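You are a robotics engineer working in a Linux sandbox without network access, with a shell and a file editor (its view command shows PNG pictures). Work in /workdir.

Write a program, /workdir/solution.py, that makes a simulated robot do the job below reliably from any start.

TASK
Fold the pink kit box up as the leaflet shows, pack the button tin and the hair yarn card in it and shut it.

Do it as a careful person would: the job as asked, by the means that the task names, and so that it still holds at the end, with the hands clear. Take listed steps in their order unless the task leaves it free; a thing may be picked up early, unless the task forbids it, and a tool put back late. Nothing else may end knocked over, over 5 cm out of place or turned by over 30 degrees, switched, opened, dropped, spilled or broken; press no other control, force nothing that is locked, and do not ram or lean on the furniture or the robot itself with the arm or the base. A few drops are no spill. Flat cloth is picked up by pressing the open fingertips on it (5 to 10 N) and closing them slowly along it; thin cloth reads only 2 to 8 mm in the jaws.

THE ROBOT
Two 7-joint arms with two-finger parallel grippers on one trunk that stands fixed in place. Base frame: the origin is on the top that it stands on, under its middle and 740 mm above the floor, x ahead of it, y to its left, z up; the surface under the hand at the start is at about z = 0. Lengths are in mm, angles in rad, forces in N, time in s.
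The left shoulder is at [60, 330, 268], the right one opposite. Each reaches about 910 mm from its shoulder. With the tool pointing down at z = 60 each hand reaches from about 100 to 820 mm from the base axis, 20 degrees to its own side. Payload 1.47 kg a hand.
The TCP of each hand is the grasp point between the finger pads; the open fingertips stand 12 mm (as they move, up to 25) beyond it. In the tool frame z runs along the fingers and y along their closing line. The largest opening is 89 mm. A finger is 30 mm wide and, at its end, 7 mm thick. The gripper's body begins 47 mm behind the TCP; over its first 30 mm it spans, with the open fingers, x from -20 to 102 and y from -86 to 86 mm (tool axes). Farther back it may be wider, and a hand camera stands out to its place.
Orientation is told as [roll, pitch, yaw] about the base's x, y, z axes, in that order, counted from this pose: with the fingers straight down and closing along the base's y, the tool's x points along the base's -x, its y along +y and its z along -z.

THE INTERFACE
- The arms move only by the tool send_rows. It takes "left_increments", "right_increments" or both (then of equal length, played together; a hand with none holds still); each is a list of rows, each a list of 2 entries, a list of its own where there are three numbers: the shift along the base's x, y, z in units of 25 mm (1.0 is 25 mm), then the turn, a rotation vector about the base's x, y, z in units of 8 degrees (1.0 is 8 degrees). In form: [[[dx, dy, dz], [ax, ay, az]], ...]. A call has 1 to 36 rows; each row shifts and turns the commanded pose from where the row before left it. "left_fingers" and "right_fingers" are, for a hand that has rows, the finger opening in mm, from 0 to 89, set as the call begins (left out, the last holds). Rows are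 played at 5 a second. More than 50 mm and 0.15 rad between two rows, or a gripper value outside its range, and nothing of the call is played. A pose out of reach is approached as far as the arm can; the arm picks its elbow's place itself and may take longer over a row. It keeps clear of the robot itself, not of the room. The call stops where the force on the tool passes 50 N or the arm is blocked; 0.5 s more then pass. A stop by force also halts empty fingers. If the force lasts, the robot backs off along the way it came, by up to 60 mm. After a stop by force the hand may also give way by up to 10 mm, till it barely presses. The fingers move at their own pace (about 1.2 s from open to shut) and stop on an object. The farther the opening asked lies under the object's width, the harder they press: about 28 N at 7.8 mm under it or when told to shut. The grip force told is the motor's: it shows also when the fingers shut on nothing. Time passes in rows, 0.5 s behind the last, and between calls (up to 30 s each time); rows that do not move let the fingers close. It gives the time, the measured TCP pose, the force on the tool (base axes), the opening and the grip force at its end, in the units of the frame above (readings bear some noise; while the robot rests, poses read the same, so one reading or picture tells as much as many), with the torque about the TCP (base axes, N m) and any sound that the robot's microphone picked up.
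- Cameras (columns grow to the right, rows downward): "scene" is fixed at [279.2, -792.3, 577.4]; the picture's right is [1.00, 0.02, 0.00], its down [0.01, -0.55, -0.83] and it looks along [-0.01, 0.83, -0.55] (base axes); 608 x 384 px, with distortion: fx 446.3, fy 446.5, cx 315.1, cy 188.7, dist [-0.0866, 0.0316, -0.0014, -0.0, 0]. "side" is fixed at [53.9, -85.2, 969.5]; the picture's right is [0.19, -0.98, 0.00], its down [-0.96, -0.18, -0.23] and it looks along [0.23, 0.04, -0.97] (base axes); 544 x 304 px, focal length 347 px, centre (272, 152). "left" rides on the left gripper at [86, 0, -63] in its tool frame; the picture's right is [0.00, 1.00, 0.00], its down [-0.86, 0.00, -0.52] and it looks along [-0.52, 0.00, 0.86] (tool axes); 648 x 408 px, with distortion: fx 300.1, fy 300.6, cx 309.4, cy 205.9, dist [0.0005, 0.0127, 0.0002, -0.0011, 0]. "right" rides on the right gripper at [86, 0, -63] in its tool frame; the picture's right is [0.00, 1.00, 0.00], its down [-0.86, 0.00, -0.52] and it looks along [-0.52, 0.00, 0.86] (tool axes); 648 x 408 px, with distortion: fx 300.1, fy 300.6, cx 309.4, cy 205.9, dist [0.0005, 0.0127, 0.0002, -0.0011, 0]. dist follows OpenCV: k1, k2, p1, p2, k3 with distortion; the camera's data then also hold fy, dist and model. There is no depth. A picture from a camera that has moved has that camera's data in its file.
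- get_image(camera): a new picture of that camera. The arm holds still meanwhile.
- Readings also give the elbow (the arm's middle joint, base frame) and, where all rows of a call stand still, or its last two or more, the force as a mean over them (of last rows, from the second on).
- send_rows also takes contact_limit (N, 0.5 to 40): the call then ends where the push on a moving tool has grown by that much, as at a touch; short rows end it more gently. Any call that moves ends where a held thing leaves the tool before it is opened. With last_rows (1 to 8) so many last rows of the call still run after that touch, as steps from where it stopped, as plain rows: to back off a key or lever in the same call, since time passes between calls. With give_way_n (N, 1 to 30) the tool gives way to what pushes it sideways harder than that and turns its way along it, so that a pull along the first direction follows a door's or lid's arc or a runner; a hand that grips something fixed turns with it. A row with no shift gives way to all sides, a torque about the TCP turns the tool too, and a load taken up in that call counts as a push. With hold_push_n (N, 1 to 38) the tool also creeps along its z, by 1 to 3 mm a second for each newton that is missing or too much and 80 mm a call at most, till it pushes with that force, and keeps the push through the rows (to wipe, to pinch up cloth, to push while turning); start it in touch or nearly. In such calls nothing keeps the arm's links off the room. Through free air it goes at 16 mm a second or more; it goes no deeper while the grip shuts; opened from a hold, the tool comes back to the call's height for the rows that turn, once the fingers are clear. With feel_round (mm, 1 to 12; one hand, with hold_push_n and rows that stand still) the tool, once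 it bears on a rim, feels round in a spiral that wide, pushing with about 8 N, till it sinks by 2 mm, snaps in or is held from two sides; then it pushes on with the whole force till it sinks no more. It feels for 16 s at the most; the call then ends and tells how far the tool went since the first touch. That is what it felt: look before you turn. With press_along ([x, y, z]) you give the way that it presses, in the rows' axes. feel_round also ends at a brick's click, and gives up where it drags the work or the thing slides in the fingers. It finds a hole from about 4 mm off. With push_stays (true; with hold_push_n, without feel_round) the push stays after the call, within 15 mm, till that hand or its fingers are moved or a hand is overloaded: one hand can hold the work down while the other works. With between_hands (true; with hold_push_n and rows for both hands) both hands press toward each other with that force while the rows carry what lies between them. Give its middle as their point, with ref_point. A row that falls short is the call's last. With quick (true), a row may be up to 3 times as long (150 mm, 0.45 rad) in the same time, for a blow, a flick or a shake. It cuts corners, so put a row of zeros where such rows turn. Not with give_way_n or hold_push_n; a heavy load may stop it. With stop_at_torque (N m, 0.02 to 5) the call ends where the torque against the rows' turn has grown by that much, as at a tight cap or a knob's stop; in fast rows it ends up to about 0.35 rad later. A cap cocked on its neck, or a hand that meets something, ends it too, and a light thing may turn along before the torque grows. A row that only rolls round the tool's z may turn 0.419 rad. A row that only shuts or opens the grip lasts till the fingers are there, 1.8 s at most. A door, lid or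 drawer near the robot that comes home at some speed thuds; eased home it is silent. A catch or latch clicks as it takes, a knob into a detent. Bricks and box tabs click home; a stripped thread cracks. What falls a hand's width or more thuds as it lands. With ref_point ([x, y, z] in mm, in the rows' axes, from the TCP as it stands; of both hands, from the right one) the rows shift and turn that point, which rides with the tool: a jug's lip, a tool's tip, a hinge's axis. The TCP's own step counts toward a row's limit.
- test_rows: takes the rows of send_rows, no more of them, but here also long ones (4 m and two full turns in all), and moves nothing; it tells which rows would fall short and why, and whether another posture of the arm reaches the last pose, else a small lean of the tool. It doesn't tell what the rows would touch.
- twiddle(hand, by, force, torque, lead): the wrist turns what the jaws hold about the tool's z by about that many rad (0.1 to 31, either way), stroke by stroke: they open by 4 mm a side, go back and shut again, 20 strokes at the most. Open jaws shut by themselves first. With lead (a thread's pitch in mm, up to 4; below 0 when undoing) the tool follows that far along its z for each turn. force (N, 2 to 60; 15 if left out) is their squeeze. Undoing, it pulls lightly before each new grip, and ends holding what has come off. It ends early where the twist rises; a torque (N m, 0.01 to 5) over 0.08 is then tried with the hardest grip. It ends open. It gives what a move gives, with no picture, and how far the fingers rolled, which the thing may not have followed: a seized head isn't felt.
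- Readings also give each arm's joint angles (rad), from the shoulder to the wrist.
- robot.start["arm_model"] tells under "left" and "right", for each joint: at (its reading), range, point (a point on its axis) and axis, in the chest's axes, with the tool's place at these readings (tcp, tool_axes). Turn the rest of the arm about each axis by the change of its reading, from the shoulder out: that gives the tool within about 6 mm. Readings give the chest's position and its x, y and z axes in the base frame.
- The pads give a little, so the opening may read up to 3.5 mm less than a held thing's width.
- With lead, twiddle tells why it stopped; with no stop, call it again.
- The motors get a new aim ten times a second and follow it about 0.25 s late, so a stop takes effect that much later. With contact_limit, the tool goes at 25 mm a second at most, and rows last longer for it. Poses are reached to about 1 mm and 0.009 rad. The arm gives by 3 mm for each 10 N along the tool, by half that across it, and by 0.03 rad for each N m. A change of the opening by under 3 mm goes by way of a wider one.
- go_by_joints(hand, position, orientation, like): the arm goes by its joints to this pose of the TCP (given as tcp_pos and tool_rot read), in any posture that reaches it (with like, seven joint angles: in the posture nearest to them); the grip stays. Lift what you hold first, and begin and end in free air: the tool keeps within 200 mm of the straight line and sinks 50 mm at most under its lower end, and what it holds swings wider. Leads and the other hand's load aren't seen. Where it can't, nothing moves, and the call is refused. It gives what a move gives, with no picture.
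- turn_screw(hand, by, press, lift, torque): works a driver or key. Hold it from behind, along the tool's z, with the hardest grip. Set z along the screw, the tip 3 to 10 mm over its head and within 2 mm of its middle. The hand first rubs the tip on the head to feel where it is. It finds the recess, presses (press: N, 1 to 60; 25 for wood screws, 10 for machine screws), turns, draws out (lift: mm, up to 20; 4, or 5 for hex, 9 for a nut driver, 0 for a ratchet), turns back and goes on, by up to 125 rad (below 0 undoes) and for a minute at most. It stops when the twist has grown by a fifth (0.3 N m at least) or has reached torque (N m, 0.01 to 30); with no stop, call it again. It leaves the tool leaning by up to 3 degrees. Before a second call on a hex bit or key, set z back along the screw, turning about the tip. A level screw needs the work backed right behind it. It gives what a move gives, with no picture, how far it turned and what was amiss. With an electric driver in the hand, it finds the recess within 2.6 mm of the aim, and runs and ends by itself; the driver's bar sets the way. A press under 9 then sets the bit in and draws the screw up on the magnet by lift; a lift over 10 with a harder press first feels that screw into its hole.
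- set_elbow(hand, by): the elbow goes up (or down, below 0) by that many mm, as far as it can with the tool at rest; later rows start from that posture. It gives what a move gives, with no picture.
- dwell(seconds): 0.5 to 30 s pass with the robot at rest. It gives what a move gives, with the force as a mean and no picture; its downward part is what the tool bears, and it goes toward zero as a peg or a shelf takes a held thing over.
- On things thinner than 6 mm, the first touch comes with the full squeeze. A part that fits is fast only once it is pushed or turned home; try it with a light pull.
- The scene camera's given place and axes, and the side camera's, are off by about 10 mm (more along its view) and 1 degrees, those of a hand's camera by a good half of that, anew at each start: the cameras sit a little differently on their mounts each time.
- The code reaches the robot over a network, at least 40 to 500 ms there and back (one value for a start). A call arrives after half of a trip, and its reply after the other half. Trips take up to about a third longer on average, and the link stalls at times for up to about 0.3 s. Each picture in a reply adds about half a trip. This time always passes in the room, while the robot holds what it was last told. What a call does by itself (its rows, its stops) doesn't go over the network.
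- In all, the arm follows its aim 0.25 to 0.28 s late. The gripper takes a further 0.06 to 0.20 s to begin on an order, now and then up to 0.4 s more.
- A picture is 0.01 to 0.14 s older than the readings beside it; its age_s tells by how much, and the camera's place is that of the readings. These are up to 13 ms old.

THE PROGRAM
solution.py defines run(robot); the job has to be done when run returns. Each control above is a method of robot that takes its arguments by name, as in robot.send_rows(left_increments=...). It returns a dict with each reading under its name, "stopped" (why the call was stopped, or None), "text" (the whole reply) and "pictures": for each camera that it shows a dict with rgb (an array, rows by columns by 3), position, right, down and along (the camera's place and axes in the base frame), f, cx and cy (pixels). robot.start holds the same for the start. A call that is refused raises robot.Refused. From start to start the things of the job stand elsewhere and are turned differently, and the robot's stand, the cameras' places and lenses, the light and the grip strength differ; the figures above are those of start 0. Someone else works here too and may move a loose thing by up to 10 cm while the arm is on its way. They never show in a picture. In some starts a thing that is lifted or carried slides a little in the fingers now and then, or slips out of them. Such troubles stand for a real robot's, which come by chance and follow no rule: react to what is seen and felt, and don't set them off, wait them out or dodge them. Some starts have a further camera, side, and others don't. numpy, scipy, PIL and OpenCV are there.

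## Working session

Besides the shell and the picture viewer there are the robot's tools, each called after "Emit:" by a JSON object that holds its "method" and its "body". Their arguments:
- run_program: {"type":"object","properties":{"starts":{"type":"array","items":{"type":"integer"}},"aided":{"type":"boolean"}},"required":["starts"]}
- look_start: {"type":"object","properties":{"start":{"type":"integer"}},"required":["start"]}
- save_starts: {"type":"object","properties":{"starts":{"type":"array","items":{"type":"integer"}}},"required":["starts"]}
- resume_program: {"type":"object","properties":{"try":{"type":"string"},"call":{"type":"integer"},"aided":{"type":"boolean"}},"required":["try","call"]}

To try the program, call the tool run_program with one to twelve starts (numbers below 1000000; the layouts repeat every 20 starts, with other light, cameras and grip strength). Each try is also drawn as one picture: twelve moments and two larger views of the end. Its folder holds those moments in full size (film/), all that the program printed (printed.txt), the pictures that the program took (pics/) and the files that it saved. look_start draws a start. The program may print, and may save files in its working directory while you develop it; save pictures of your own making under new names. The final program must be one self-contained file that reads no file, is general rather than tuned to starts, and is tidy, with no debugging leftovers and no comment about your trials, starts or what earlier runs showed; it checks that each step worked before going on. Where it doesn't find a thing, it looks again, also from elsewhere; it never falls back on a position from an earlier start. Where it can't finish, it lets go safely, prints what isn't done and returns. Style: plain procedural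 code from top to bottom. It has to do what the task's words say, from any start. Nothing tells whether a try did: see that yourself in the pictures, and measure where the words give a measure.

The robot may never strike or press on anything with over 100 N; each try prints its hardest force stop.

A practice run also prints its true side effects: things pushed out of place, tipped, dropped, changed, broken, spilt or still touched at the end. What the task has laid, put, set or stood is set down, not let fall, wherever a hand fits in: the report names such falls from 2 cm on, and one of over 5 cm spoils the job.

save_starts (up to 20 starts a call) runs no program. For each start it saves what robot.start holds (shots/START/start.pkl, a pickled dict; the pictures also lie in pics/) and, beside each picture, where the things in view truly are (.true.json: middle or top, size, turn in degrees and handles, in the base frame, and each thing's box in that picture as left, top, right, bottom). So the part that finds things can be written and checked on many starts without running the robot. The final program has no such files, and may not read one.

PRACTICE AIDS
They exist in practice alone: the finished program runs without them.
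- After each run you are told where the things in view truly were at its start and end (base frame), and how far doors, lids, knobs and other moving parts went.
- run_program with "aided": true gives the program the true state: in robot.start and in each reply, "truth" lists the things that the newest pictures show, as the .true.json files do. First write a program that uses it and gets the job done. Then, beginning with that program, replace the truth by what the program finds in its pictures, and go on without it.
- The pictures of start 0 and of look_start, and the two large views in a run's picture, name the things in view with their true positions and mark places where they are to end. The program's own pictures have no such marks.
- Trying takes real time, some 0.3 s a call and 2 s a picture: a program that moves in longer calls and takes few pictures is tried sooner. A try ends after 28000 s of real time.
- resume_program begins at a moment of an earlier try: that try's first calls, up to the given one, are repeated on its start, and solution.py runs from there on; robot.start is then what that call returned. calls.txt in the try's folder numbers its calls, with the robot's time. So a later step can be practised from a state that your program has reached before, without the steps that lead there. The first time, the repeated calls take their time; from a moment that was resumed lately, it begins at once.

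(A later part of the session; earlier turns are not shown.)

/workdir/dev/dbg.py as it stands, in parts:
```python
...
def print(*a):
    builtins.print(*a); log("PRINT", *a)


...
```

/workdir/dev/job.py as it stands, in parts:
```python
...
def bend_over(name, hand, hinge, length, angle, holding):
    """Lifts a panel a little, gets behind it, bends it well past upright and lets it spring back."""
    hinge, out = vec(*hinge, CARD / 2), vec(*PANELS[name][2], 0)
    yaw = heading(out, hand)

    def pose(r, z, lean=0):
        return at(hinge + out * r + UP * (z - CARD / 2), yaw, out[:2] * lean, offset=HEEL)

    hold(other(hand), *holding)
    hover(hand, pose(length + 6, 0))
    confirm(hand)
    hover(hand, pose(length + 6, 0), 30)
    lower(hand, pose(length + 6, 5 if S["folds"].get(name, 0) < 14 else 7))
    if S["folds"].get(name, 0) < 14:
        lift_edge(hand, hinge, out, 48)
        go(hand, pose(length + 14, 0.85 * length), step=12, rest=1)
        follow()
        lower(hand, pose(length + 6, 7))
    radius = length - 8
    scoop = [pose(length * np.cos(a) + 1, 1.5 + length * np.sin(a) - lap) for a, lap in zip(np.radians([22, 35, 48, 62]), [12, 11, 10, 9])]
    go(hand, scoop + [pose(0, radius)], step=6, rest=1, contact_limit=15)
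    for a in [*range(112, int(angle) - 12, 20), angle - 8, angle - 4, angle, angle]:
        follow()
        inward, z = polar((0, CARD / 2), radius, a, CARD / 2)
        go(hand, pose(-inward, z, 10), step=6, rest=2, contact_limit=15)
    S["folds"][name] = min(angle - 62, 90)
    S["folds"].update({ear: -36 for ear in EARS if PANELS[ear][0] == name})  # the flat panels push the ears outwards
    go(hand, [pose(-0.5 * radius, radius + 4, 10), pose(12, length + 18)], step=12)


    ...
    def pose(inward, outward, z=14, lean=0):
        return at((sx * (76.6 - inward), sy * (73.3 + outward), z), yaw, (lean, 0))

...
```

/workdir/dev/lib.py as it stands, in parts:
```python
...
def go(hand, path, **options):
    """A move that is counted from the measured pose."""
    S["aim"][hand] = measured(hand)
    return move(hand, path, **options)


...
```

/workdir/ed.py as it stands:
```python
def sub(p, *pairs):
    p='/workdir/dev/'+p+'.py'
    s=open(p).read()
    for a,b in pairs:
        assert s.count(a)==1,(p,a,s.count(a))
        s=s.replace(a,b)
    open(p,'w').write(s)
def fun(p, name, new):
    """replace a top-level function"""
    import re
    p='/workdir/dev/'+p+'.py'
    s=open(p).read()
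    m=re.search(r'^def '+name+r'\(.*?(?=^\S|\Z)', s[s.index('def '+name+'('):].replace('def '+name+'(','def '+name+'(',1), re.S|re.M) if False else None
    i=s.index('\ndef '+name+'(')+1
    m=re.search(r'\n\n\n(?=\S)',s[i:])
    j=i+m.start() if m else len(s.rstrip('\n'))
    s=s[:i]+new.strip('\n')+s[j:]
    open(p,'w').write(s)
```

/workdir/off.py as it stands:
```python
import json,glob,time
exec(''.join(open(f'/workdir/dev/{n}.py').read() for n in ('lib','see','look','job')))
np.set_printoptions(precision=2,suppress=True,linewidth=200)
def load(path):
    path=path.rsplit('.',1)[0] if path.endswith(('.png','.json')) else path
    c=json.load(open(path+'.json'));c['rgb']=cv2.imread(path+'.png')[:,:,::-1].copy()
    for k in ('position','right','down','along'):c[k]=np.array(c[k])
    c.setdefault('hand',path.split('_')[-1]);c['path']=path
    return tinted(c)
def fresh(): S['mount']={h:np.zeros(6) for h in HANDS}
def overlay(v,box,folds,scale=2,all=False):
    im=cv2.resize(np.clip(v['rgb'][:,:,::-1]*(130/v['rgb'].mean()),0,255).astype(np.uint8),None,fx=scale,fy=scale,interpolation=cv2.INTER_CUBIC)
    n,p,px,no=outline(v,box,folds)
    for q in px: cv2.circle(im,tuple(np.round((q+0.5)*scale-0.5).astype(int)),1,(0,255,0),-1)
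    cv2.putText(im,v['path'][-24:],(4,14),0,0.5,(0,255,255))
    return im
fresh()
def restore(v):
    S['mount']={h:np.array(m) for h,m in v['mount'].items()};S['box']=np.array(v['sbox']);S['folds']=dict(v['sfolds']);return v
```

```bash
cd /workdir; grep -h "bend_over" runs/051*/log.txt | grep -E "fs=1[3-6]|ns=1[3-6]|fw=1[3-6]|nw=1[3-6]|flap=1[2-6]" | awk '{print}' | cut -c1-150 | head -40; echo; grep -h "STOP" runs/051*/log.txt | grep -v "changed by as much" | cut -c1-250; echo; grep -h STOP runs/052*/log.txt | grep bend_over | awk '{print $2,$4,$5,$6,$7, $(NF-2),$(NF-1),$NF}' | sort | uniq -c | sort -rn | head -50
```

```text
[115] fold_upright/bend_over | r 61.8 0.5 23.5 F 5.2 0.7 9.4   fs=141.4 fbe=-13.3 ffe=-13.3
[116] fold_upright/bend_over | r 59.1 0.8 20.2 F 8.3 -0.1 14.6   fs=148.0 fbe=-30.7 ffe=-30.8
[117] fold_upright/bend_over | r 55.6 0.7 13.8 F 10.0 0.9 11.1   fs=159.0 fbe=-71.4 ffe=-71.5
[175] fold_upright/bend_over | l -65.5 -0.5 31.0 F -3.2 -0.6 0.6   ns=130.9
[176] fold_upright/bend_over | l -59.0 -0.4 24.2 F -6.1 3.0 10.5   ns=143.4 nbe=-18.3 nfe=-18.3
[177] fold_upright/bend_over | l -55.2 -0.5 18.6 F -7.8 5.0 16.8   ns=152.5 nbe=-47.7 nfe=-47.7
[178] fold_upright/bend_over | l -53.1 -0.4 14.3 F -3.0 3.0 11.7   ns=159.5 nbe=-73.3 nfe=-73.4
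[393] fold_upright/bend_over | r 68.2 -208.4 22.9 F 2.1 1.3 2.4   fw=131.0
[394] fold_upright/bend_over | r 62.8 -208.3 17.5 F 3.0 -0.2 1.6   fw=145.6
[395] fold_upright/bend_over | r 60.6 -208.3 15.1 F 3.0 0.7 2.1   fw=151.5
[396] fold_upright/bend_over | r 59.3 -207.9 13.1 F 2.3 -1.6 2.4   fw=155.5
[452] fold_upright/bend_over | l -66.1 -208.1 22.7 F -3.9 -1.0 0.9   nw=132.7
[453] fold_upright/bend_over | l -61.0 -208.0 17.7 F -3.1 -1.1 2.1   nw=145.5
[454] fold_upright/bend_over | l -59.9 -207.3 16.1 F -0.9 -1.3 3.3   nw=149.1
[455] fold_upright/bend_over | l -58.6 -207.2 13.9 F -0.0 0.5 3.6   nw=153.7
[456] fold_upright/bend_over | l -60.2 -208.0 12.8 F -0.0 0.6 2.9   nw=154.4
[478] fold_upright/bend_over | l -67.3 -207.2 23.7 F -1.8 -0.8 1.4   nw=130.2
[479] fold_upright/bend_over | l -60.7 -207.9 16.0 F -0.7 1.0 2.9   nw=148.5
[480] fold_upright/bend_over | l -60.4 -208.2 14.3 F -0.3 1.2 3.6   nw=151.9
[481] fold_upright/bend_over | l -59.5 -208.8 11.8 F -1.0 0.6 2.7   nw=157.1
[482] fold_upright/bend_over | l -60.7 -208.3 13.4 F -0.5 -0.5 2.3   nw=153.7
[533] fold_upright/bend_over | r 0.4 -266.2 25.0 F 0.9 -2.0 2.1   flap=126.5
[534] fold_upright/bend_over | r -0.7 -264.8 23.7 F 1.0 -1.6 1.7   flap=130.2
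[535] fold_upright/bend_over | r 0.3 -262.5 21.3 F -1.2 -1.7 1.5   flap=136.2
[536] fold_upright/bend_over | r 0.5 -263.1 22.1 F 0.1 -1.7 0.9   flap=134.5
[106] fold_upright/bend_over | r 66.0 0.3 29.6 F 3.8 0.1 0.6   fs=132.0
[107] fold_upright/bend_over | r 60.2 0.9 23.6 F 6.1 -4.5 11.6   fs=143.3 ffe=-18.3 fbe=-18.2
[108] fold_upright/bend_over | r 57.2 1.0 18.9 F 7.2 -6.2 16.5   fs=151.5 ffe=-44.3 fbe=-44.3
[109] fold_upright/bend_over | r 54.8 0.7 14.5 F 5.4 0.2 9.5   fs=158.7 ffe=-71.0 fbe=-70.9
[168] fold_upright/bend_over | l -65.4 -0.0 29.5 F -1.8 0.4 2.7   ns=132.4
[169] fold_upright/bend_over | l -59.9 -0.6 23.3 F -6.6 5.3 13.4   ns=144.0 nbe=-19.8 nfe=-19.8
[170] fold_upright/bend_over | l -56.8 -0.6 18.5 F -7.7 5.6 15.6   ns=151.8 nbe=-45.4 nfe=-45.4
[171] fold_upright/bend_over | l -54.4 -0.6 14.0 F -5.0 2.7 11.1   ns=159.2 nbe=-72.4 nfe=-72.4
[370] fold_upright/bend_over | r 66.4 -207.8 22.7 F 3.2 -1.6 2.3   fw=132.5
[371] fold_upright/bend_over | r 63.1 -207.9 17.3 F 1.5 0.1 3.4   fw=144.7
[372] fold_upright/bend_over | r 61.2 -208.1 14.4 F 2.3 0.4 2.5   fw=150.8
[373] fold_upright/bend_over | r 59.1 -207.8 13.9 F 2.9 0.5 1.7   fw=153.7
[374] fold_upright/bend_over | r 58.6 -207.9 12.5 F 1.3 -0.2 2.6   fw=156.3
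[432] fold_upright/bend_over | l -61.7 -208.2 18.4 F -3.9 0.1 1.8   nw=142.5
[433] fold_upright/bend_over | l -59.5 -208.2 15.3 F -2.0 -0.6 2.7   nw=149.5

[319] make_front_wall/roll_inner_wall | l 38.6 60.4 30.3 F 0.8 0.6 0.3 w46.0 g2.6 STOP stopped in row 2 (left hand): the held thing left the tool; the commanded pose is now the   iw=95.3
[295] make_front_wall/roll_inner_wall | l 38.4 59.7 32.2 F -0.5 -0.7 2.3 w48.5 g0.7 STOP stopped in row 3 (left hand): the held thing left the tool; the commanded pose is now the   wt=78.4 iw=28.7 fs=88.3
[301] make_front_wall/roll_inner_wall | l 34.9 68.8 17.3 F 0.3 -2.6 3.1 w21.9 g15.4 STOP stopped in row 2 (left hand): the held thing left the tool; the commanded pose is now the   wt=94.2 iw=65.5
[67] put_aside/set_down | l 74.2 288.4 30.2 F -0.4 -0.0 0.9 STOP stopped in row 7 (left hand): the held thing left the tool; the commanded pose is now the   
[323] make_front_wall/roll_inner_wall | l 36.8 71.8 16.9 F 0.9 -3.1 0.3 w15.3 g6.7 STOP stopped in row 2 (left hand): the held thing left the tool; the commanded pose is now the   wt=45.8 iw=123.3 fw=90.5
[304] make_front_wall/roll_inner_wall | l 38.4 59.8 29.8 F -0.7 0.3 1.6 w45.2 g1.6 STOP stopped in row 3 (left hand): the held thing left the tool; the commanded pose is now the   iw=87.4
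[307] make_front_wall/roll_inner_wall | l 37.0 64.6 22.2 F 1.0 -0.8 0.9 w32.3 g1.1 STOP stopped in row 2 (left hand): the held thing left the tool; the commanded pose is now the   iw=114.3 fw=88.4 fs=86.4
[309] make_front_wall/roll_inner_wall | l 36.2 67.0 19.9 F 0.4 -0.4 1.1 w25.2 g1.4 STOP stopped in row 2 (left hand): the held thing left the tool; the commanded pose is now the   iw=127.2 fs=87.4
[312] make_front_wall/roll_inner_wall | l 36.0 69.3 18.5 F 0.8 0.9 1.0 w19.5 g7.7 STOP stopped in row 2 (left hand): the held thing left the tool; the commanded pose is now the   wt=34.1 iw=127.3 ns=88.0
[308] make_front_wall/roll_inner_wall | l 36.2 67.0 19.9 F -0.2 -4.5 1.0 w27.3 g1.5 STOP stopped in row 2 (left hand): the held thing left the tool; the commanded pose is now the   wt=24.3 iw=126.3 fw=90.3 fs=86.7
[313] roll_inner_wall/rise | r 1.6 -18.0 6.3 F -0.6 -3.2 4.3 STOP stopped in row 1 (left hand): the held thing left the tool; the commanded pose is now the   iw=125.4 wt=41.8
[606] pack/set_down | l 77.1 38.0 63.1 F -0.4 -0.5 -0.9 STOP stopped in row 24 (left hand): the held thing left the tool; the commanded pose is now the  
[301] make_front_wall/roll_inner_wall | l 35.8 64.2 21.8 F -0.0 -1.6 1.4 w32.3 g1.2 STOP stopped in row 2 (left hand): the held thing left the tool; the commanded pose is now the   wt=14.8 iw=126.2 fw=87.3 fs=89.4
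[128] fold_upright/bend_over | r 135.1 1.3 0.6 F -0.1 -0.6 0.5 STOP stopped in row 6 (right hand): the force on the tool passed its limit at 50 N (the reading ['stops so far: 1, the hardest at 50 N'] fs=23.8
[352] make_front_wall/roll_inner_wall | l 37.3 59.7 31.3 F -0.8 2.9 3.1 w47.1 g2.8 STOP stopped in row 3 (left hand): the held thing left the tool; the commanded pose is now the   ffe=89.3 wt=18.4 iw=98.2 fw=87.3 nfe=89.3
[355] make_front_wall/roll_inner_wall | l 36.6 64.1 21.7 F 0.9 -0.9 0.4 w32.2 g1.4 STOP stopped in row 2 (left hand): the held thing left the tool; the commanded pose is now the   iw=123.1 fw=88.3 fs=87.7 ns=87.7
[357] make_front_wall/roll_inner_wall | l 37.2 66.0 20.7 F 0.4 -0.9 0.3 w27.3 g0.8 STOP stopped in row 2 (left hand): the held thing left the tool; the commanded pose is now the   iw=130.1 fw=89.4 fs=88.5 ns=88.5
[303] make_front_wall/roll_inner_wall | l 36.4 62.2 24.9 F 0.4 0.1 2.0 w39.1 g0.7 STOP stopped in row 2 (left hand): the held thing left the tool; the commanded pose is now the   iw=117.1 fs=87.4
[298] make_front_wall/roll_inner_wall | l 37.9 61.9 25.3 F 1.1 1.7 1.1 w40.2 g1.5 STOP stopped in row 2 (left hand): the held thing left the tool; the commanded pose is now the   iw=107.4 fw=86.7
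[299] make_front_wall/roll_inner_wall | l 36.2 61.6 24.2 F 0.1 -0.7 0.9 w39.6 g1.8 STOP stopped in row 2 (left hand): the held thing left the tool; the commanded pose is now the   ffe=89.3 wt=74.7 iw=56.2 fw=86.7 fs=87.5 ns=87.5 nfe=89.3
[371] fold_upright/bend_over | r 75.4 -206.0 37.2 F 0.1 1.8 4.7 STOP stopped in row 4 (right hand): the force on the tool passed its limit at 50 N (the reading ['stops so far: 1, the hardest at 50 N'] fw=104.1
[282] make_front_wall/roll_inner_wall | l 35.5 66.2 20.9 F -0.2 -1.9 0.2 w27.0 g1.5 STOP stopped in row 2 (left hand): the held thing left the tool; the commanded pose is now the   wt=18.2 iw=130.0 fw=89.0

      1 fold_upright/bend_over r 63.3 -0.6 25.2 fs=138.2 fbe=-8.9 ffe=-8.9
      1 fold_upright/bend_over r 63.2 0.3 27.0 fs=136.7 fbe=-5.9 ffe=-5.9
      1 fold_upright/bend_over r 62.5 0.5 25.9 fs=137.9 ffe=-8.4 fbe=-8.4
      1 fold_upright/bend_over r 62.1 0.1 26.2 fs=138.6 ffe=-9.5 fbe=-9.5
      1 fold_upright/bend_over r 62.0 0.3 25.3 fs=138.4 fbe=-9.1 ffe=-9.2
      1 fold_upright/bend_over r 62.0 -0.3 25.5 fs=138.7 fbe=-9.6 ffe=-9.6
      1 fold_upright/bend_over r 61.7 0.6 26.1 fs=138.4 ffe=-9.1 fbe=-9.1
      1 fold_upright/bend_over r 61.5 0.0 25.9 fs=138.8 ffe=-10.2 fbe=-10.1
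      1 fold_upright/bend_over r 60.3 0.8 22.9 fs=144.2 ffe=-23.6 fbe=-23.6
      1 fold_upright/bend_over r 60.0 0.0 21.8 fs=145.3 fbe=-26.8 ffe=-26.8
      1 fold_upright/bend_over r 59.4 0.4 22.4 the ffe=-26.1 fbe=-26.0
      1 fold_upright/bend_over r 58.9 -0.1 19.1 fs=149.9 ffe=-44.3 fbe=-44.3
      1 fold_upright/bend_over r 58.6 1.4 21.5 fs=146.8 ffe=-31.7 fbe=-31.7
      1 fold_upright/bend_over l -63.7 0.5 26.9 ns=137.3 nbe=-6.1 nfe=-6.1
      1 fold_upright/bend_over l -63.4 -0.2 26.8 ns=138.0 nbe=-7.6 nfe=-7.6
      1 fold_upright/bend_over l -63.4 -0.1 26.0 ns=138.0 nbe=-7.4 nfe=-7.5
      1 fold_upright/bend_over l -63.2 0.7 25.8 ns=137.4 nbe=-6.1 nfe=-6.1
      1 fold_upright/bend_over l -63.0 0.3 26.7 ns=137.4 nbe=-7.2 nfe=-7.2
      1 fold_upright/bend_over l -63.0 0.1 26.1 ns=137.2 nbe=-5.8 nfe=-5.8
      1 fold_upright/bend_over l -63.0 -0.3 28.0 ns=137.2 nbe=-5.8 nfe=-5.8
      1 fold_upright/bend_over l -62.9 -0.8 26.3 ns=137.7 nbe=-7.4 nfe=-7.4
      1 fold_upright/bend_over l -62.9 -0.3 26.2 ns=137.3 nbe=-7.0 nfe=-7.0
      1 fold_upright/bend_over l -62.7 0.1 26.3 ns=138.3 nbe=-9.1 nfe=-9.2
      1 fold_upright/bend_over l -62.7 -0.1 26.4 ns=137.6 nbe=-6.6 nfe=-6.7
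      1 fold_upright/bend_over l -62.6 0.4 26.7 ns=137.4 nbe=-5.7 nfe=-5.7
      1 fold_upright/bend_over l -62.6 0.1 26.3 ns=137.7 nbe=-7.0 nfe=-7.1
      1 fold_upright/bend_over l -62.6 -0.1 26.6 ns=137.3 nbe=-7.1 nfe=-7.1
      1 fold_upright/bend_over l -62.5 -0.0 25.7 ns=138.7 nbe=-9.6 nfe=-9.6
      1 fold_upright/bend_over l -62.4 -0.6 26.2 fs=91.6 nbe=-7.9 nfe=-7.9
      1 fold_upright/bend_over l -62.4 -0.6 25.6 ns=138.5 nbe=-9.3 nfe=-9.3
      1 fold_upright/bend_over l -62.4 -0.4 25.6 ns=139.4 nbe=-11.2 nfe=-11.2
      1 fold_upright/bend_over l -62.4 -0.1 25.8 ns=138.9 nbe=-10.2 nfe=-10.2
      1 fold_upright/bend_over l -62.3 0.4 24.9 ns=138.3 nbe=-9.0 nfe=-9.0
      1 fold_upright/bend_over l -62.1 -0.8 27.2 ns=137.4 nbe=-6.6 nfe=-6.6
      1 fold_upright/bend_over l -62.1 -0.6 26.7 ns=139.1 nbe=-10.4 nfe=-10.4
      1 fold_upright/bend_over l -62.0 -1.2 26.9 ns=137.2 nbe=-7.1 nfe=-7.1
      1 fold_upright/bend_over l -62.0 -0.9 28.0 ns=138.2 nbe=-8.3 nfe=-8.3
      1 fold_upright/bend_over l -62.0 -0.0 25.0 ns=138.3 nbe=-8.7 nfe=-8.7
      1 fold_upright/bend_over l -61.9 -0.5 27.0 ns=138.3 nbe=-8.9 nfe=-8.9
      1 fold_upright/bend_over l -61.9 -0.5 26.6 ns=138.2 nbe=-8.6 nfe=-8.6
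      1 fold_upright/bend_over l -61.9 -0.3 27.3 ns=138.7 nbe=-10.0 nfe=-10.0
      1 fold_upright/bend_over l -61.8 0.1 26.2 ns=136.8 nbe=-5.3 nfe=-5.3
      1 fold_upright/bend_over l -61.5 -0.1 26.1 ns=138.9 nbe=-10.1 nfe=-10.1
      1 fold_upright/bend_over l -61.4 -0.5 25.6 ns=137.6 nbe=-7.1 nfe=-7.1
      1 fold_upright/bend_over l -61.0 -0.2 26.9 ns=139.1 nbe=-10.3 nfe=-10.3
      1 fold_upright/bend_over l -60.3 0.9 24.2 ns=143.4 nfe=-22.6 nbe=-22.5
      1 fold_upright/bend_over l -59.2 -0.4 21.4 ns=145.8 nbe=-27.8 nfe=-27.9
      1 fold_upright/bend_over l -58.6 -2.0 22.1 ns=146.1 nbe=-28.8 nfe=-28.8
      1 fold_upright/bend_over l -57.6 -0.2 21.0 ns=147.4 nbe=-34.6 nfe=-34.7
      1 fold_upright/bend_over l -57.4 0.4 19.1 ns=150.1 nbe=-44.9 nfe=-44.9
```

```bash
cd /workdir; python3 - <<'E'
exec(open('/workdir/ed.py').read())
sub('job',("go(hand, pose(-inward, z, 10), step=6, rest=2, contact_limit=15)","go(hand, pose(-inward, z, 10), step=6, rest=2, contact_limit=35)"))
E
for s in 21 22 34; do echo == $s; awk '/press_tabs/{f=1} f' runs/052_start$s/log.txt | grep -E "wt=|iw=|press_tabs|STAGE" | cut -c1-170 | head -60; done; ls runs/052_start21 | grep -v "^v0"
```

```text
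== 21
[406] make_front_wall/press_tabs | r -44.9 70.9 59.7 F -0.6 1.0 0.5   iw=119.8 wt=59.4
[407] press_tabs/nudge | r -45.0 70.5 57.1 F -0.3 -0.2 0.3   
[408] press_tabs/nudge | r -43.8 70.0 54.7 F 0.3 -0.0 0.2   
[409] press_tabs/nudge | r -43.8 70.3 53.6 F -0.4 -1.3 3.5   
[410] press_tabs/nudge | r -43.8 71.1 53.4 F -1.8 -3.0 8.8   iw=119.1 wt=60.4 bw=-1.0
[411] press_tabs/nudge | r -43.3 71.7 52.9 F -3.8 -5.1 16.7   
[412] press_tabs/nudge | r -43.4 72.6 52.5 F -4.8 -7.0 22.4   iw=117.2 wt=62.4
[413] press_tabs/nudge | r -43.1 72.7 51.1 F -3.3 -8.5 25.2   iw=103.3 wt=77.0 fw=89.7
[414] press_tabs/nudge | r -43.0 72.9 50.7 F -3.0 -8.4 27.0  ['heard: click, click'] wt=80.5 iw=99.9
[415] press_tabs/nudge | r -43.1 73.6 50.5 F -3.3 -10.5 32.9   wt=82.1 iw=98.3
[416] press_tabs/nudge | r -42.9 74.3 49.9 F -4.9 -11.1 37.0   wt=89.2 iw=91.3 bw=-1.9
[417] press_tabs/nudge | r -43.9 70.1 59.6 F -0.2 -0.4 0.1   bw=-0.0
[418] press_tabs/grip | l 38.0 73.5 16.2 F -0.0 -0.1 0.0 w49.7 g0.1   wt=87.8
STAGE 5 fold_wings_and_flap at call 425 t=937.8 real 1102 clock 04:38:26
[431] slide_box/grip | l -1.0 72.5 17.6 F 0.1 -0.1 -0.3 w9.6 g5.6   iw=93.0
[433] slide_box/grip | l 0.6 73.1 23.2 F -0.0 0.1 -0.0 w45.1 g0.0   wt=86.0
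[488] slide_box/grip | l 0.0 75.0 18.9 F 0.0 -0.1 0.2 w9.6 g8.7   iw=94.8
[490] slide_box/grip | l 0.5 72.5 21.5 F 0.0 0.2 0.0 w45.0 g0.1   wt=84.2
[548] slide_box/grip | l -0.6 73.7 18.4 F -0.1 0.1 0.3 w9.5 g5.5   iw=96.5
[550] slide_box/grip | l -1.1 73.0 22.3 F -0.0 -0.1 -0.1 w45.4 g0.1   wt=82.5
STAGE 6 raise_back_wall at call 597 t=1296.4 real 1511 clock 04:45:15
STAGE 7 pack_both at call 628 t=1389.4 real 1626 clock 04:47:11
[634] slide_box/grip | l -0.9 73.1 17.8 F -0.3 -0.1 0.1 w9.8 g4.2   iw=98.1
[636] slide_box/grip | l 0.9 74.5 22.1 F -0.0 0.1 0.1 w45.2 g0.0   wt=80.9 bw=30.3
STAGE 8 shut_lid at call 677 t=1505.0 real 1753 clock 04:49:18
== 22
[374] make_front_wall/press_tabs | r -44.1 72.0 55.7 F -0.1 -0.2 -0.3   iw=119.3 wt=60.1
[375] press_tabs/nudge | r -44.3 72.0 54.4 F 0.2 -0.3 0.9   
[376] press_tabs/nudge | r -44.1 72.2 53.1 F -1.0 -2.1 6.6   
[377] press_tabs/nudge | r -44.1 72.5 52.9 F -2.2 -3.6 10.2   bw=-0.8
[378] press_tabs/nudge | r -44.1 73.1 52.8 F -2.0 -5.3 15.5   iw=118.3 wt=61.2
[379] press_tabs/nudge | r -44.1 73.5 52.6 F -2.4 -6.8 20.1   
[380] press_tabs/nudge | r -44.1 74.2 52.2 F -2.1 -8.9 26.7   iw=115.4 wt=64.3
[381] press_tabs/nudge | r -43.9 74.1 51.0 F -2.7 -10.3 29.7   iw=101.7 wt=78.7 bw=-1.7
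[382] press_tabs/nudge | r -44.0 74.7 50.7 F -3.6 -12.3 34.9  ['heard: click, click'] iw=99.2 wt=81.3
[383] press_tabs/nudge | r -43.8 75.6 50.2 F -5.1 -12.8 41.8   iw=96.3 wt=84.2
[384] press_tabs/nudge | r -45.9 72.0 59.8 F -0.2 -0.1 -0.4   iw=94.9 wt=85.6 bw=0.0
[385] press_tabs/grip | l 32.8 72.5 13.1 F -0.1 -0.0 0.0 w49.9 g0.0   wt=84.0
STAGE 5 fold_wings_and_flap at call 392 t=814.1 real 1032 clock 04:36:55
[398] slide_box/grip | l 0.8 72.3 19.5 F 0.1 0.5 0.1 w9.5 g7.9   iw=96.7
[400] slide_box/grip | l -0.2 74.2 21.4 F 0.0 0.2 0.0 w45.0 g0.1   wt=82.3
[459] slide_box/grip | l 1.1 73.6 20.4 F 0.1 0.0 0.0 w9.7 g6.1   iw=98.5
[461] slide_box/grip | l 0.8 71.7 21.5 F 0.1 0.2 0.2 w45.1 g0.1   wt=80.5
[547] slide_box/grip | l -0.5 72.7 18.3 F -0.1 -0.1 0.3 w9.6 g8.3   iw=100.2
[549] slide_box/grip | l -0.2 74.2 22.8 F -0.2 0.1 -0.1 w44.6 g0.0   wt=78.6
STAGE 6 raise_back_wall at call 595 t=1202.1 real 1475 clock 04:44:19
STAGE 7 pack_both at call 626 t=1289.0 real 1600 clock 04:46:23
[632] slide_box/grip | l 0.1 71.8 17.6 F -0.0 0.1 0.1 w9.5 g7.4   iw=101.7
[634] slide_box/grip | l 0.5 72.9 22.1 F -0.3 0.0 -0.1 w44.7 g0.0   wt=77.0 bw=31.9
STAGE 8 shut_lid at call 675 t=1394.5 real 1724 clock 04:48:27
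== 34
[300] make_front_wall/press_tabs | r -44.5 71.6 57.8 F 0.1 -0.4 0.2   iw=119.4 wt=60.0
[301] press_tabs/nudge | r -44.6 71.8 56.0 F 0.3 -0.0 0.0   
[302] press_tabs/nudge | r -44.7 71.7 54.1 F 0.1 -0.2 1.6   
[303] press_tabs/nudge | r -44.8 72.2 53.4 F -0.6 -2.1 6.4   
[304] press_tabs/nudge | r -44.7 72.4 53.1 F -1.9 -2.7 11.6   wt=60.7 bw=-0.8
[305] press_tabs/nudge | r -44.3 72.7 52.7 F -3.4 -4.8 17.0   iw=118.3
[306] press_tabs/nudge | r -44.5 73.3 52.6 F -4.4 -6.7 22.2   wt=61.9
[307] press_tabs/nudge | r -44.1 73.4 51.7 F -3.6 -8.3 28.1   wt=71.8 iw=108.3 fs=88.4 ns=88.4
[308] press_tabs/nudge | r -43.9 73.5 50.7 F -4.1 -9.7 31.2  ['heard: click, click'] wt=80.5 iw=99.9
[309] press_tabs/nudge | r -44.0 74.3 50.7 F -5.1 -11.2 37.1   wt=81.4 iw=99.1
[310] press_tabs/nudge | r -45.2 71.7 60.3 F 0.2 0.1 -0.3   bw=0.1
[311] press_tabs/grip | l 38.1 73.8 17.4 F 0.1 0.1 0.1 w49.4 g0.0   wt=79.9
STAGE 5 fold_wings_and_flap at call 318 t=607.9 real 796 clock 04:33:43
[324] slide_box/grip | l 0.6 73.4 17.8 F -0.2 -0.0 -0.1 w9.6 g17.8   iw=100.6
[326] slide_box/grip | l 0.2 73.6 20.8 F 0.2 -0.1 0.2 w44.5 g0.0   wt=78.0
[384] slide_box/grip | l 1.2 72.8 18.9 F 0.1 0.1 0.1 w9.5 g16.9   iw=102.5
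[386] slide_box/grip | l 0.2 73.1 21.4 F 0.1 0.1 -0.1 w44.5 g0.1   wt=76.2
[470] slide_box/grip | l -0.6 74.8 18.2 F -0.1 -0.1 0.2 w9.5 g17.5   iw=104.4
[472] slide_box/grip | l -0.1 72.6 21.7 F -0.1 0.0 -0.2 w44.4 g0.0   wt=74.3
STAGE 6 raise_back_wall at call 519 t=971.1 real 1176 clock 04:40:02
[530] hold_front/bear_down | l 33.1 79.3 50.5 F -3.1 4.4 21.2   wt=75.2 iw=103.7
[540] bend_back_wall/go_home | r 29.2 -468.8 296.4 F -0.7 -0.1 0.6 w40.3 g0.1 j -0.0 -0.1 -0.1   iw=103.0 bw=12.5
[541] raise_back_wall/bend_back_wall | r -15.4 -262.1 12.2 F 0.3 0.1 0.0   wt=75.9
STAGE 7 pack_both at call 550 t=1054.9 real 1277 clock 04:41:44
[556] slide_box/grip | l -0.9 72.8 18.6 F 0.1 -0.0 -0.1 w9.9 g18.1   iw=104.3 bw=34.7
[558] slide_box/grip | l 1.2 73.8 21.4 F -0.1 -0.4 0.1 w44.0 g0.0   wt=74.4
STAGE 8 shut_lid at call 600 t=1155.3 real 1377 clock 04:43:23
calls.txt
film
film.png
log.txt
pics
printed.txt
solution.py
stage0.pkl
stage1.pkl
stage2.pkl
stage3.pkl
stage4.pkl
stage5.pkl
stage6.pkl
stage7.pkl
stage8.pkl
```

```bash
cd /workdir; for s in 17 26 30; do echo == $s; awk '/STAGE 1/{f=1} /STAGE 2/{f=0} f' runs/052_start$s/log.txt | grep -E "set_down|SPOT|PRINT|attempt|take" | cut -c1-170 | head -40; done; awk '/STAGE 7/{f=1} f' runs/052_start30/log.txt | grep -E "SPOT|PRINT|set_down" | cut -c1-170
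```

```text
== 17
  SPOT [31] button tin 396.0 79.0 0.0 ([396.0, 79.0, 10.0], 34.0, 0)
  SPOT [33] hair yarn card 405.1 -143.9 112.6 ([405.0, -143.0, 10.0], -67.0, 0)
[39] take/hover | l 189.4 -46.4 121.2 F -0.0 -0.3 0.4 w66.2 g0.0 j 0.8 0.5 0.2   
  SPOT [40] hair yarn card 403.7 -140.5 114.0 ([405.0, -143.0, 10.0], -67.0, 0)
[41] take/hover | l 185.6 -43.8 75.5 F -0.2 -0.3 -0.3 w66.2 g0.1 j 0.8 0.5 0.2   
  SPOT [42] hair yarn card 403.5 -140.1 113.2 ([405.0, -143.0, 10.0], -67.0, 0)
[43] take/hover | l 184.6 -46.9 39.4 F -0.0 -0.2 -0.3 w66.2 g0.2 j 0.8 0.6 0.1   
[44] take/lower | l 187.8 -43.1 10.6 F -0.3 -0.6 0.5 w66.2 g0.0   
[45] take/grip | l 187.5 -43.5 6.1 F -0.1 0.2 -0.2 w39.7 g28.2   
[46] put_aside/set_down | l 230.2 234.0 32.9 F 0.2 0.1 0.1 w39.7 g28.2   
[47] put_aside/set_down | l 230.6 234.6 6.2 F 0.6 -0.1 1.2 w39.7 g27.6 STOP stopped in row 8 (left hand): the force on the tool changed by as much as was asked; the c  
[48] set_down/grip | l 230.6 234.6 7.9 F -0.2 0.2 -0.1 w54.0 g0.0   
  SPOT [51] hair yarn card 480.0 131.0 180.0 ([479.0, 131.0, 10.0], -180.0, 0)
  SPOT [53] button tin 396.0 79.0 0.0 ([396.0, 79.0, 10.0], 34.0, 0)
[58] take/hover | l 149.5 173.2 125.6 F 0.0 0.6 -0.2 w75.2 g0.1 j 0.2 -0.1 0.4   
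  SPOT [59] button tin 395.0 79.0 0.0 ([396.0, 79.0, 10.0], 34.0, 0)
[60] take/hover | l 149.6 172.1 76.6 F 0.1 -0.1 -0.5 w75.2 g0.1 j 0.2 0.1 0.4   
  SPOT [61] button tin 395.0 79.0 0.0 ([396.0, 79.0, 10.0], 34.0, 0)
[62] take/hover | l 154.0 175.7 42.4 F 0.0 0.0 -0.5 w75.2 g0.2 j 0.2 0.1 0.4   
[63] take/lower | l 150.7 170.3 12.2 F -0.8 -0.3 0.1 w75.2 g0.1   
[64] take/grip | l 151.0 170.0 6.4 F -0.2 0.1 0.2 w48.3 g26.4   
[65] put_aside/set_down | l 328.8 252.7 34.0 F -0.0 0.2 -0.3 w48.3 g26.8   
[66] put_aside/set_down | l 327.1 254.3 6.5 F -0.2 0.1 0.4 w48.3 g27.0 STOP stopped in row 8 (left hand): the force on the tool changed by as much as was asked; the c  
[67] set_down/grip | l 327.1 254.3 9.0 F -0.1 -0.0 0.2 w62.6 g0.0   
  SPOT [70] button tin 580.0 139.0 0.0 ([581.0, 139.0, 10.0], 32.0, 0)
== 26
  SPOT [29] button tin 434.0 7.0 0.0 ([434.0, 7.0, 10.0], -99.0, 0)
  SPOT [31] hair yarn card 355.8 -185.8 95.2 ([344.0, -187.0, 10.0], -75.0, 0)
[37] take/hover | l 226.5 -99.9 122.2 F 0.2 -0.4 -0.3 w66.1 g0.0 j 0.8 0.5 0.2   
  SPOT [38] hair yarn card 343.6 -184.6 104.0 ([344.0, -187.0, 10.0], -75.0, 0)
[39] take/hover | l 216.6 -106.4 76.5 F -0.1 -0.4 -0.1 w66.1 g0.0 j 0.9 0.6 0.2   
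  SPOT [40] hair yarn card 344.0 -184.4 105.3 ([344.0, -187.0, 10.0], -75.0, 0)
[41] take/hover | l 215.4 -107.0 40.3 F 0.1 -0.1 -0.6 w66.1 g0.2 j 0.9 0.6 0.2   
[42] take/lower | l 214.5 -106.1 7.9 F 0.4 0.5 0.3 w66.1 g0.0   
[43] take/grip | l 214.8 -106.0 3.9 F 0.1 -0.1 0.1 w40.3 g27.1   
[44] put_aside/set_down | l 97.6 266.4 30.9 F 0.2 0.3 -0.1 w40.3 g27.3   
[45] put_aside/set_down | l 97.1 266.7 4.1 F -0.4 0.3 0.8 w40.3 g27.2 STOP stopped in row 8 (left hand): the force on the tool changed by as much as was asked; the c  
[46] set_down/grip | l 97.0 266.7 6.0 F -0.1 0.0 0.1 w53.9 g0.1   
  SPOT [49] hair yarn card 508.0 171.0 180.0 ([506.0, 170.0, 10.0], 180.0, 0)
  SPOT [51] button tin 432.0 7.0 0.0 ([434.0, 7.0, 10.0], -99.0, 0)
[56] take/hover | l 151.6 95.4 124.9 F 0.1 0.2 -0.3 w74.8 g0.1 j 0.3 0.2 0.4   
  SPOT [57] button tin 434.0 7.0 0.0 ([434.0, 7.0, 10.0], -99.0, 0)
[58] take/hover | l 152.1 93.9 77.8 F -0.0 0.3 -0.4 w74.8 g0.0 j 0.4 0.3 0.4   
  SPOT [59] button tin 434.0 7.0 0.0 ([434.0, 7.0, 10.0], -99.0, 0)
[60] take/hover | l 152.5 95.2 42.5 F 0.4 0.2 -0.2 w74.8 g0.0 j 0.4 0.4 0.3   
[61] take/lower | l 151.8 96.2 10.9 F 0.7 0.7 0.3 w74.8 g0.0   
[62] take/grip | l 151.7 96.0 5.0 F -0.0 0.0 0.1 w47.5 g27.4   
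[63] put_aside/set_down | l 164.2 339.4 31.3 F 0.3 0.1 -0.3 w47.5 g27.5   
[64] put_aside/set_down | l 163.2 337.6 5.1 F 0.1 -0.2 0.5 w47.5 g27.4 STOP stopped in row 8 (left hand): the force on the tool changed by as much as was asked; the c  
[65] set_down/grip | l 164.2 338.0 7.6 F 0.1 -0.3 -0.3 w61.4 g0.0   
  SPOT [68] button tin 607.0 177.0 0.0 ([607.0, 177.0, 10.0], -99.0, 0)
== 30
  SPOT [30] button tin 389.0 7.0 0.0 ([390.0, 6.0, 10.0], -73.0, 0)
  SPOT [32] hair yarn card 394.3 -154.4 49.4 ([396.0, -154.0, 10.0], -131.0, 0)
[37] take/hover | l 197.5 -87.9 128.1 F 0.3 -0.4 0.0 w65.6 g0.0 j 1.0 0.5 0.0   
  SPOT [38] hair yarn card 396.7 -152.4 48.8 ([396.0, -154.0, 10.0], -131.0, 0)
[39] take/hover | l 199.8 -88.3 76.3 F 0.1 -0.1 -0.3 w65.6 g0.1 j 1.0 0.5 -0.0   
  SPOT [40] hair yarn card 397.5 -151.3 48.8 ([396.0, -154.0, 10.0], -131.0, 0)
[41] take/hover | l 201.6 -88.1 41.1 F 0.2 -0.4 -0.4 w65.6 g0.0 j 1.0 0.6 -0.0   
[42] take/lower | l 200.9 -88.6 7.3 F 0.1 0.4 0.0 w65.6 g0.0   
[43] take/grip | l 200.8 -88.3 3.0 F 0.0 0.1 0.0 w40.1 g26.9   
[44] put_aside/set_down | l 308.4 176.6 29.9 F 0.3 -0.1 -0.1 w40.1 g27.4   
[45] put_aside/set_down | l 308.9 176.7 3.1 F 0.6 0.9 0.8 w40.1 g26.7 STOP stopped in row 8 (left hand): the force on the tool changed by as much as was asked; the c  
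[46] set_down/grip | l 308.1 175.8 4.8 F -0.0 0.3 0.1 w54.1 g0.2   
  SPOT [49] hair yarn card 457.0 127.0 180.0 ([456.0, 127.0, 10.0], -180.0, 0)
  SPOT [51] button tin 390.0 6.0 0.0 ([390.0, 6.0, 10.0], -73.0, 0)
[56] take/hover | l 220.0 73.2 130.0 F 0.1 0.3 0.2 w74.2 g0.0 j 0.7 0.1 0.1   
  SPOT [57] button tin 389.0 7.0 0.0 ([390.0, 6.0, 10.0], -73.0, 0)
[58] take/hover | l 217.0 67.8 74.7 F 0.5 -0.3 -0.4 w74.2 g0.1 j 0.7 0.2 0.1   
  SPOT [59] button tin 389.0 7.0 0.0 ([390.0, 6.0, 10.0], -73.0, 0)
[60] take/hover | l 221.3 69.9 39.9 F 0.3 -0.3 -0.2 w74.2 g0.0 j 0.7 0.3 0.1   
[61] take/lower | l 219.4 69.6 8.8 F -0.8 0.6 -0.2 w74.2 g0.1   
[62] take/grip | l 219.1 70.0 1.9 F -0.0 -0.2 -0.1   
PRINT Setback: the button tin is not in the fingers
  SPOT [65] button tin 435.5 -63.5 0.0 ([436.0, -64.0, 10.0], -72.0, 0)
[70] take/hover | l 254.4 -7.7 128.8 F 0.2 -0.2 -0.6 w75.5 g0.0 j 0.7 0.3 0.1   
  SPOT [71] button tin 436.0 -63.0 0.0 ([436.0, -64.0, 10.0], -72.0, 0)
[72] take/hover | l 253.5 -5.1 78.2 F 0.1 0.2 -0.1 w75.5 g0.0 j 0.7 0.4 0.1   
  SPOT [73] button tin 436.0 -63.0 0.0 ([436.0, -64.0, 10.0], -72.0, 0)
[74] take/hover | l 253.9 -5.6 42.8 F 0.1 -0.0 -0.3 w75.5 g0.1 j 0.7 0.5 0.1   
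[75] take/lower | l 252.7 -6.2 9.0 F 0.8 0.7 0.4 w75.5 g0.1   
[76] take/grip | l 253.4 -6.7 2.9 F 0.3 -0.1 0.2 w48.3 g27.6   
[77] put_aside/set_down | l 407.6 170.2 29.4 F 0.4 -0.1 -0.2 w48.3 g27.4   
[78] put_aside/set_down | l 407.4 171.2 3.0 F -0.3 -0.6 0.6 w48.3 g27.6 STOP stopped in row 8 (left hand): the force on the tool changed by as much as was asked; the c  
[79] set_down/grip | l 407.4 171.2 5.5 F 0.0 0.2 0.3 w62.3 g0.0   
  SPOT [82] button tin 556.0 139.0 0.0 ([558.0, 139.0, 10.0], -71.0, 0)
  SPOT [604] button tin None ([558.0, 139.0, 10.0], -71.0, 0)
  SPOT [604] hair yarn card 457.0 126.0 180.0 ([456.0, 127.0, 10.0], -180.0, 0)
  SPOT [618] hair yarn card 456.0 127.0 180.0 ([456.0, 127.0, 10.0], -180.0, 0)
  SPOT [620] hair yarn card 457.0 127.0 180.0 ([456.0, 127.0, 10.0], -180.0, 0)
  SPOT [622] hair yarn card 458.0 127.0 180.0 ([456.0, 127.0, 10.0], -180.0, 0)
[626] pack/set_down | l 22.5 -4.4 62.6 F -0.0 -0.4 -0.2 w40.1 g27.5   
[627] pack/set_down | l 23.5 -2.4 8.4 F 0.5 0.3 0.6 w40.1 g27.4 STOP stopped in row 16 (left hand): the force on the tool changed by as much as was asked; the   
[628] set_down/grip | l 23.5 -2.4 10.2 F 0.4 0.0 0.1 w54.1 g0.1   
  SPOT [634] hair yarn card 359.9 -36.3 98.1 ([360.0, -37.0, 13.0], -80.0, 0)
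  SPOT [636] button tin 557.0 139.0 0.0 ([558.0, 139.0, 10.0], -71.0, 0)
  SPOT [638] button tin 558.0 140.0 0.0 ([558.0, 139.0, 10.0], -71.0, 0)
  SPOT [640] button tin 557.0 140.0 0.0 ([558.0, 139.0, 10.0], -71.0, 0)
[644] pack/set_down | l -35.1 -1.2 61.5 F -0.0 -0.1 -0.6 w47.8 g27.0   
[645] pack/set_down | l -34.8 -3.3 6.2 F 0.3 0.2 0.4 w47.8 g26.8 STOP stopped in row 16 (left hand): the force on the tool changed by as much as was asked; the   
[646] set_down/grip | l -34.8 -3.3 8.6 F -0.2 -0.1 -0.1 w62.1 g0.0   
  SPOT [651] button tin 302.0 -47.0 0.0 ([304.0, -47.0, 13.0], -55.0, 0)
  SPOT [653] hair yarn card 359.4 -36.1 99.5 ([360.0, -37.0, 13.0], -80.0, 0)
  SPOT [653] button tin 302.0 -47.0 0.0 ([304.0, -47.0, 13.0], -55.0, 0)
  SPOT [653] hair yarn card 359.1 -35.8 99.5 ([360.0, -37.0, 13.0], -80.0, 0)
PRINT The box is folded, packed and shut.
```

```bash
cd /workdir; cat runs/052_start30/printed.txt | tail -20; cat place.py; ls shots | head -30
```

```text
Setback: the button tin is not in the fingers
The box is folded, packed and shut.
import re,sys
exec(open('/workdir/off.py').read())
ims=[]
for d in sys.argv[1:]:
    V=[json.load(open(f)) | {'f_':f} for f in sorted(glob.glob(f'runs/{d}/v00*.json'))]
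    P=[v['f_'] for v in V if v['stack'][-3:]==['put_aside','look_down','picture']][:2]
    views=[load(p) for p in P]; restore(views[0]); S['locked']=False
    S['things']={}
    for v in V[:12]+[views[0],views[1]]:
        for n,t in v['things'].items(): S['things'].setdefault(n,vec(t[0],t[1],t[3]))
    im=np.dstack([plan(views[0],views[0]['rgb'][...,2-k].astype(float),0) for k in range(3)]).astype(np.uint8).copy()
    im[work_area()]//=2
    px=lambda p:tuple(np.round((p[1::-1]-TABLE[0,0,::-1])/CELL).astype(int))
    for n in (YARN,TIN):
        p=S['things'][n]
        if np.linalg.norm(TABLE[work_area()] - p[:2], axis=1).min() <= RADIUS[n] + 10:
            q=free_place(n,views); S['things'][n]=vec(*q,0)
            print(d,n,p,hand_for(p),q,round(np.linalg.norm(TABLE[work_area()] - q, axis=1).min()-RADIUS[n]))
        cv2.circle(im,px(S['things'][n]),RADIUS[n]//2,(0,255,0),1)
    cv2.putText(im,d,(4,14),0,0.5,(0,255,255))
    ims.append(im[:,100:])
cv2.imwrite('v/a.png',np.vstack([np.hstack(ims[i:i+4]) for i in range(0,len(ims),4)]))
0
1
10
11
12
13
14
15
16
17
18
19
2
3
4
5
6
7
8
9
```

```bash
cd /workdir; ls runs/052_start26/film; python3 - <<'E'
import cv2,numpy as np,glob
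fs=['runs/052_start26/v0068.png','runs/052_start17/v0070.png','runs/052_start30/v0082.png',sorted(glob.glob('runs/052_start26/pics/*side*.png')+glob.glob('runs/052_start26/pics/*scene*.png'))[0]]
ims=[cv2.resize(cv2.imread(f),(648,408)) for f in fs]
cv2.imwrite('v/a.png',np.vstack([np.hstack(ims[:2]),np.hstack(ims[2:])]))
E
python3 - <<'E'
import json,glob
for s in (6,17,10):
    f=sorted(glob.glob(f'/workdir/shots/{s}/pics/*.true.json'))
    seen={}
    for p in f:
        d=json.load(open(p))
        for t in (d if isinstance(d,list) else d.get('things',d)):
            seen[t['name']]=t
    for n,t in seen.items():
        if 'pink' not in n: print(s,n,{k:v for k,v in t.items() if k in('centre','size','yaw','middle','top','tilt')})
    print()
E
```

```text
00_0s.png
01_29s.png
02_79s.png
03_111s.png
04_141s.png
05_203s.png
06_258s.png
07_359s.png
08_447s.png
09_559s.png
10_777s.png
11_819s.png
6 button tin {'centre': [434.0, 7.0, 10.0], 'size': [49.0, 49.0, 19.0], 'yaw': -99.0, 'tilt': 0}
6 hair yarn card {'centre': [344.0, -187.0, 10.0], 'size': [85.0, 40.0, 19.0], 'yaw': -75.0, 'tilt': 0}
6 thumb nut {'centre': [370.0, 255.0, 8.0], 'size': [27.0, 27.0, 16.0], 'yaw': -99.0, 'tilt': 0}
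6 white mast rod {'centre': [428.0, 337.0, 53.0], 'size': [17.0, 17.0, 96.0], 'yaw': -99.0, 'tilt': 0}
6 thick mast rod {'centre': [374.0, 345.0, 54.0], 'size': [19.0, 19.0, 97.0], 'yaw': -99.0, 'tilt': 0}
6 kit box leaflet {'centre': [607.0, -152.0, 133.0], 'size': [420.0, 193.0, 265.0], 'yaw': -99.0, 'tilt': 0}
6 spool pin {'centre': [320.0, 354.0, 40.0], 'size': [8.0, 8.0, 70.0], 'yaw': -99.0, 'tilt': 0}
6 thread guide ring {'centre': [244.0, 260.0, 6.0], 'size': [97.0, 97.0, 12.0], 'yaw': -99.0, 'tilt': 0}

17 button tin {'centre': [396.0, 79.0, 10.0], 'size': [49.0, 49.0, 19.0], 'yaw': 34.0, 'tilt': 0}
17 hair yarn card {'centre': [405.0, -143.0, 10.0], 'size': [85.0, 40.0, 19.0], 'yaw': -67.0, 'tilt': 0}
17 kit box leaflet {'centre': [572.0, -188.0, 133.0], 'size': [420.0, 193.0, 265.0], 'yaw': -99.0, 'tilt': 0}
17 white mast rod {'centre': [393.0, 301.0, 53.0], 'size': [17.0, 17.0, 96.0], 'yaw': -99.0, 'tilt': 0}
17 thumb nut {'centre': [334.0, 220.0, 8.0], 'size': [27.0, 27.0, 16.0], 'yaw': -99.0, 'tilt': 0}
17 thick mast rod {'centre': [339.0, 310.0, 54.0], 'size': [19.0, 19.0, 97.0], 'yaw': -99.0, 'tilt': 0}
17 thread stand leaflet {'centre': [648.0, 418.0, 133.0], 'size': [420.0, 193.0, 265.0], 'yaw': -99.0, 'tilt': 0}

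10 button tin {'centre': [390.0, 6.0, 10.0], 'size': [49.0, 49.0, 19.0], 'yaw': -73.0, 'tilt': 0}
10 hair yarn card {'centre': [396.0, -154.0, 10.0], 'size': [85.0, 40.0, 19.0], 'yaw': -131.0, 'tilt': 0}
10 kit box leaflet {'centre': [572.0, -188.0, 133.0], 'size': [420.0, 193.0, 265.0], 'yaw': -99.0, 'tilt': 0}
10 thumb nut {'centre': [334.0, 220.0, 8.0], 'size': [27.0, 27.0, 16.0], 'yaw': -99.0, 'tilt': 0}
10 white mast rod {'centre': [393.0, 301.0, 53.0], 'size': [17.0, 17.0, 96.0], 'yaw': -99.0, 'tilt': 0}
10 thick mast rod {'centre': [339.0, 310.0, 54.0], 'size': [19.0, 19.0, 97.0], 'yaw': -99.0, 'tilt': 0}
```

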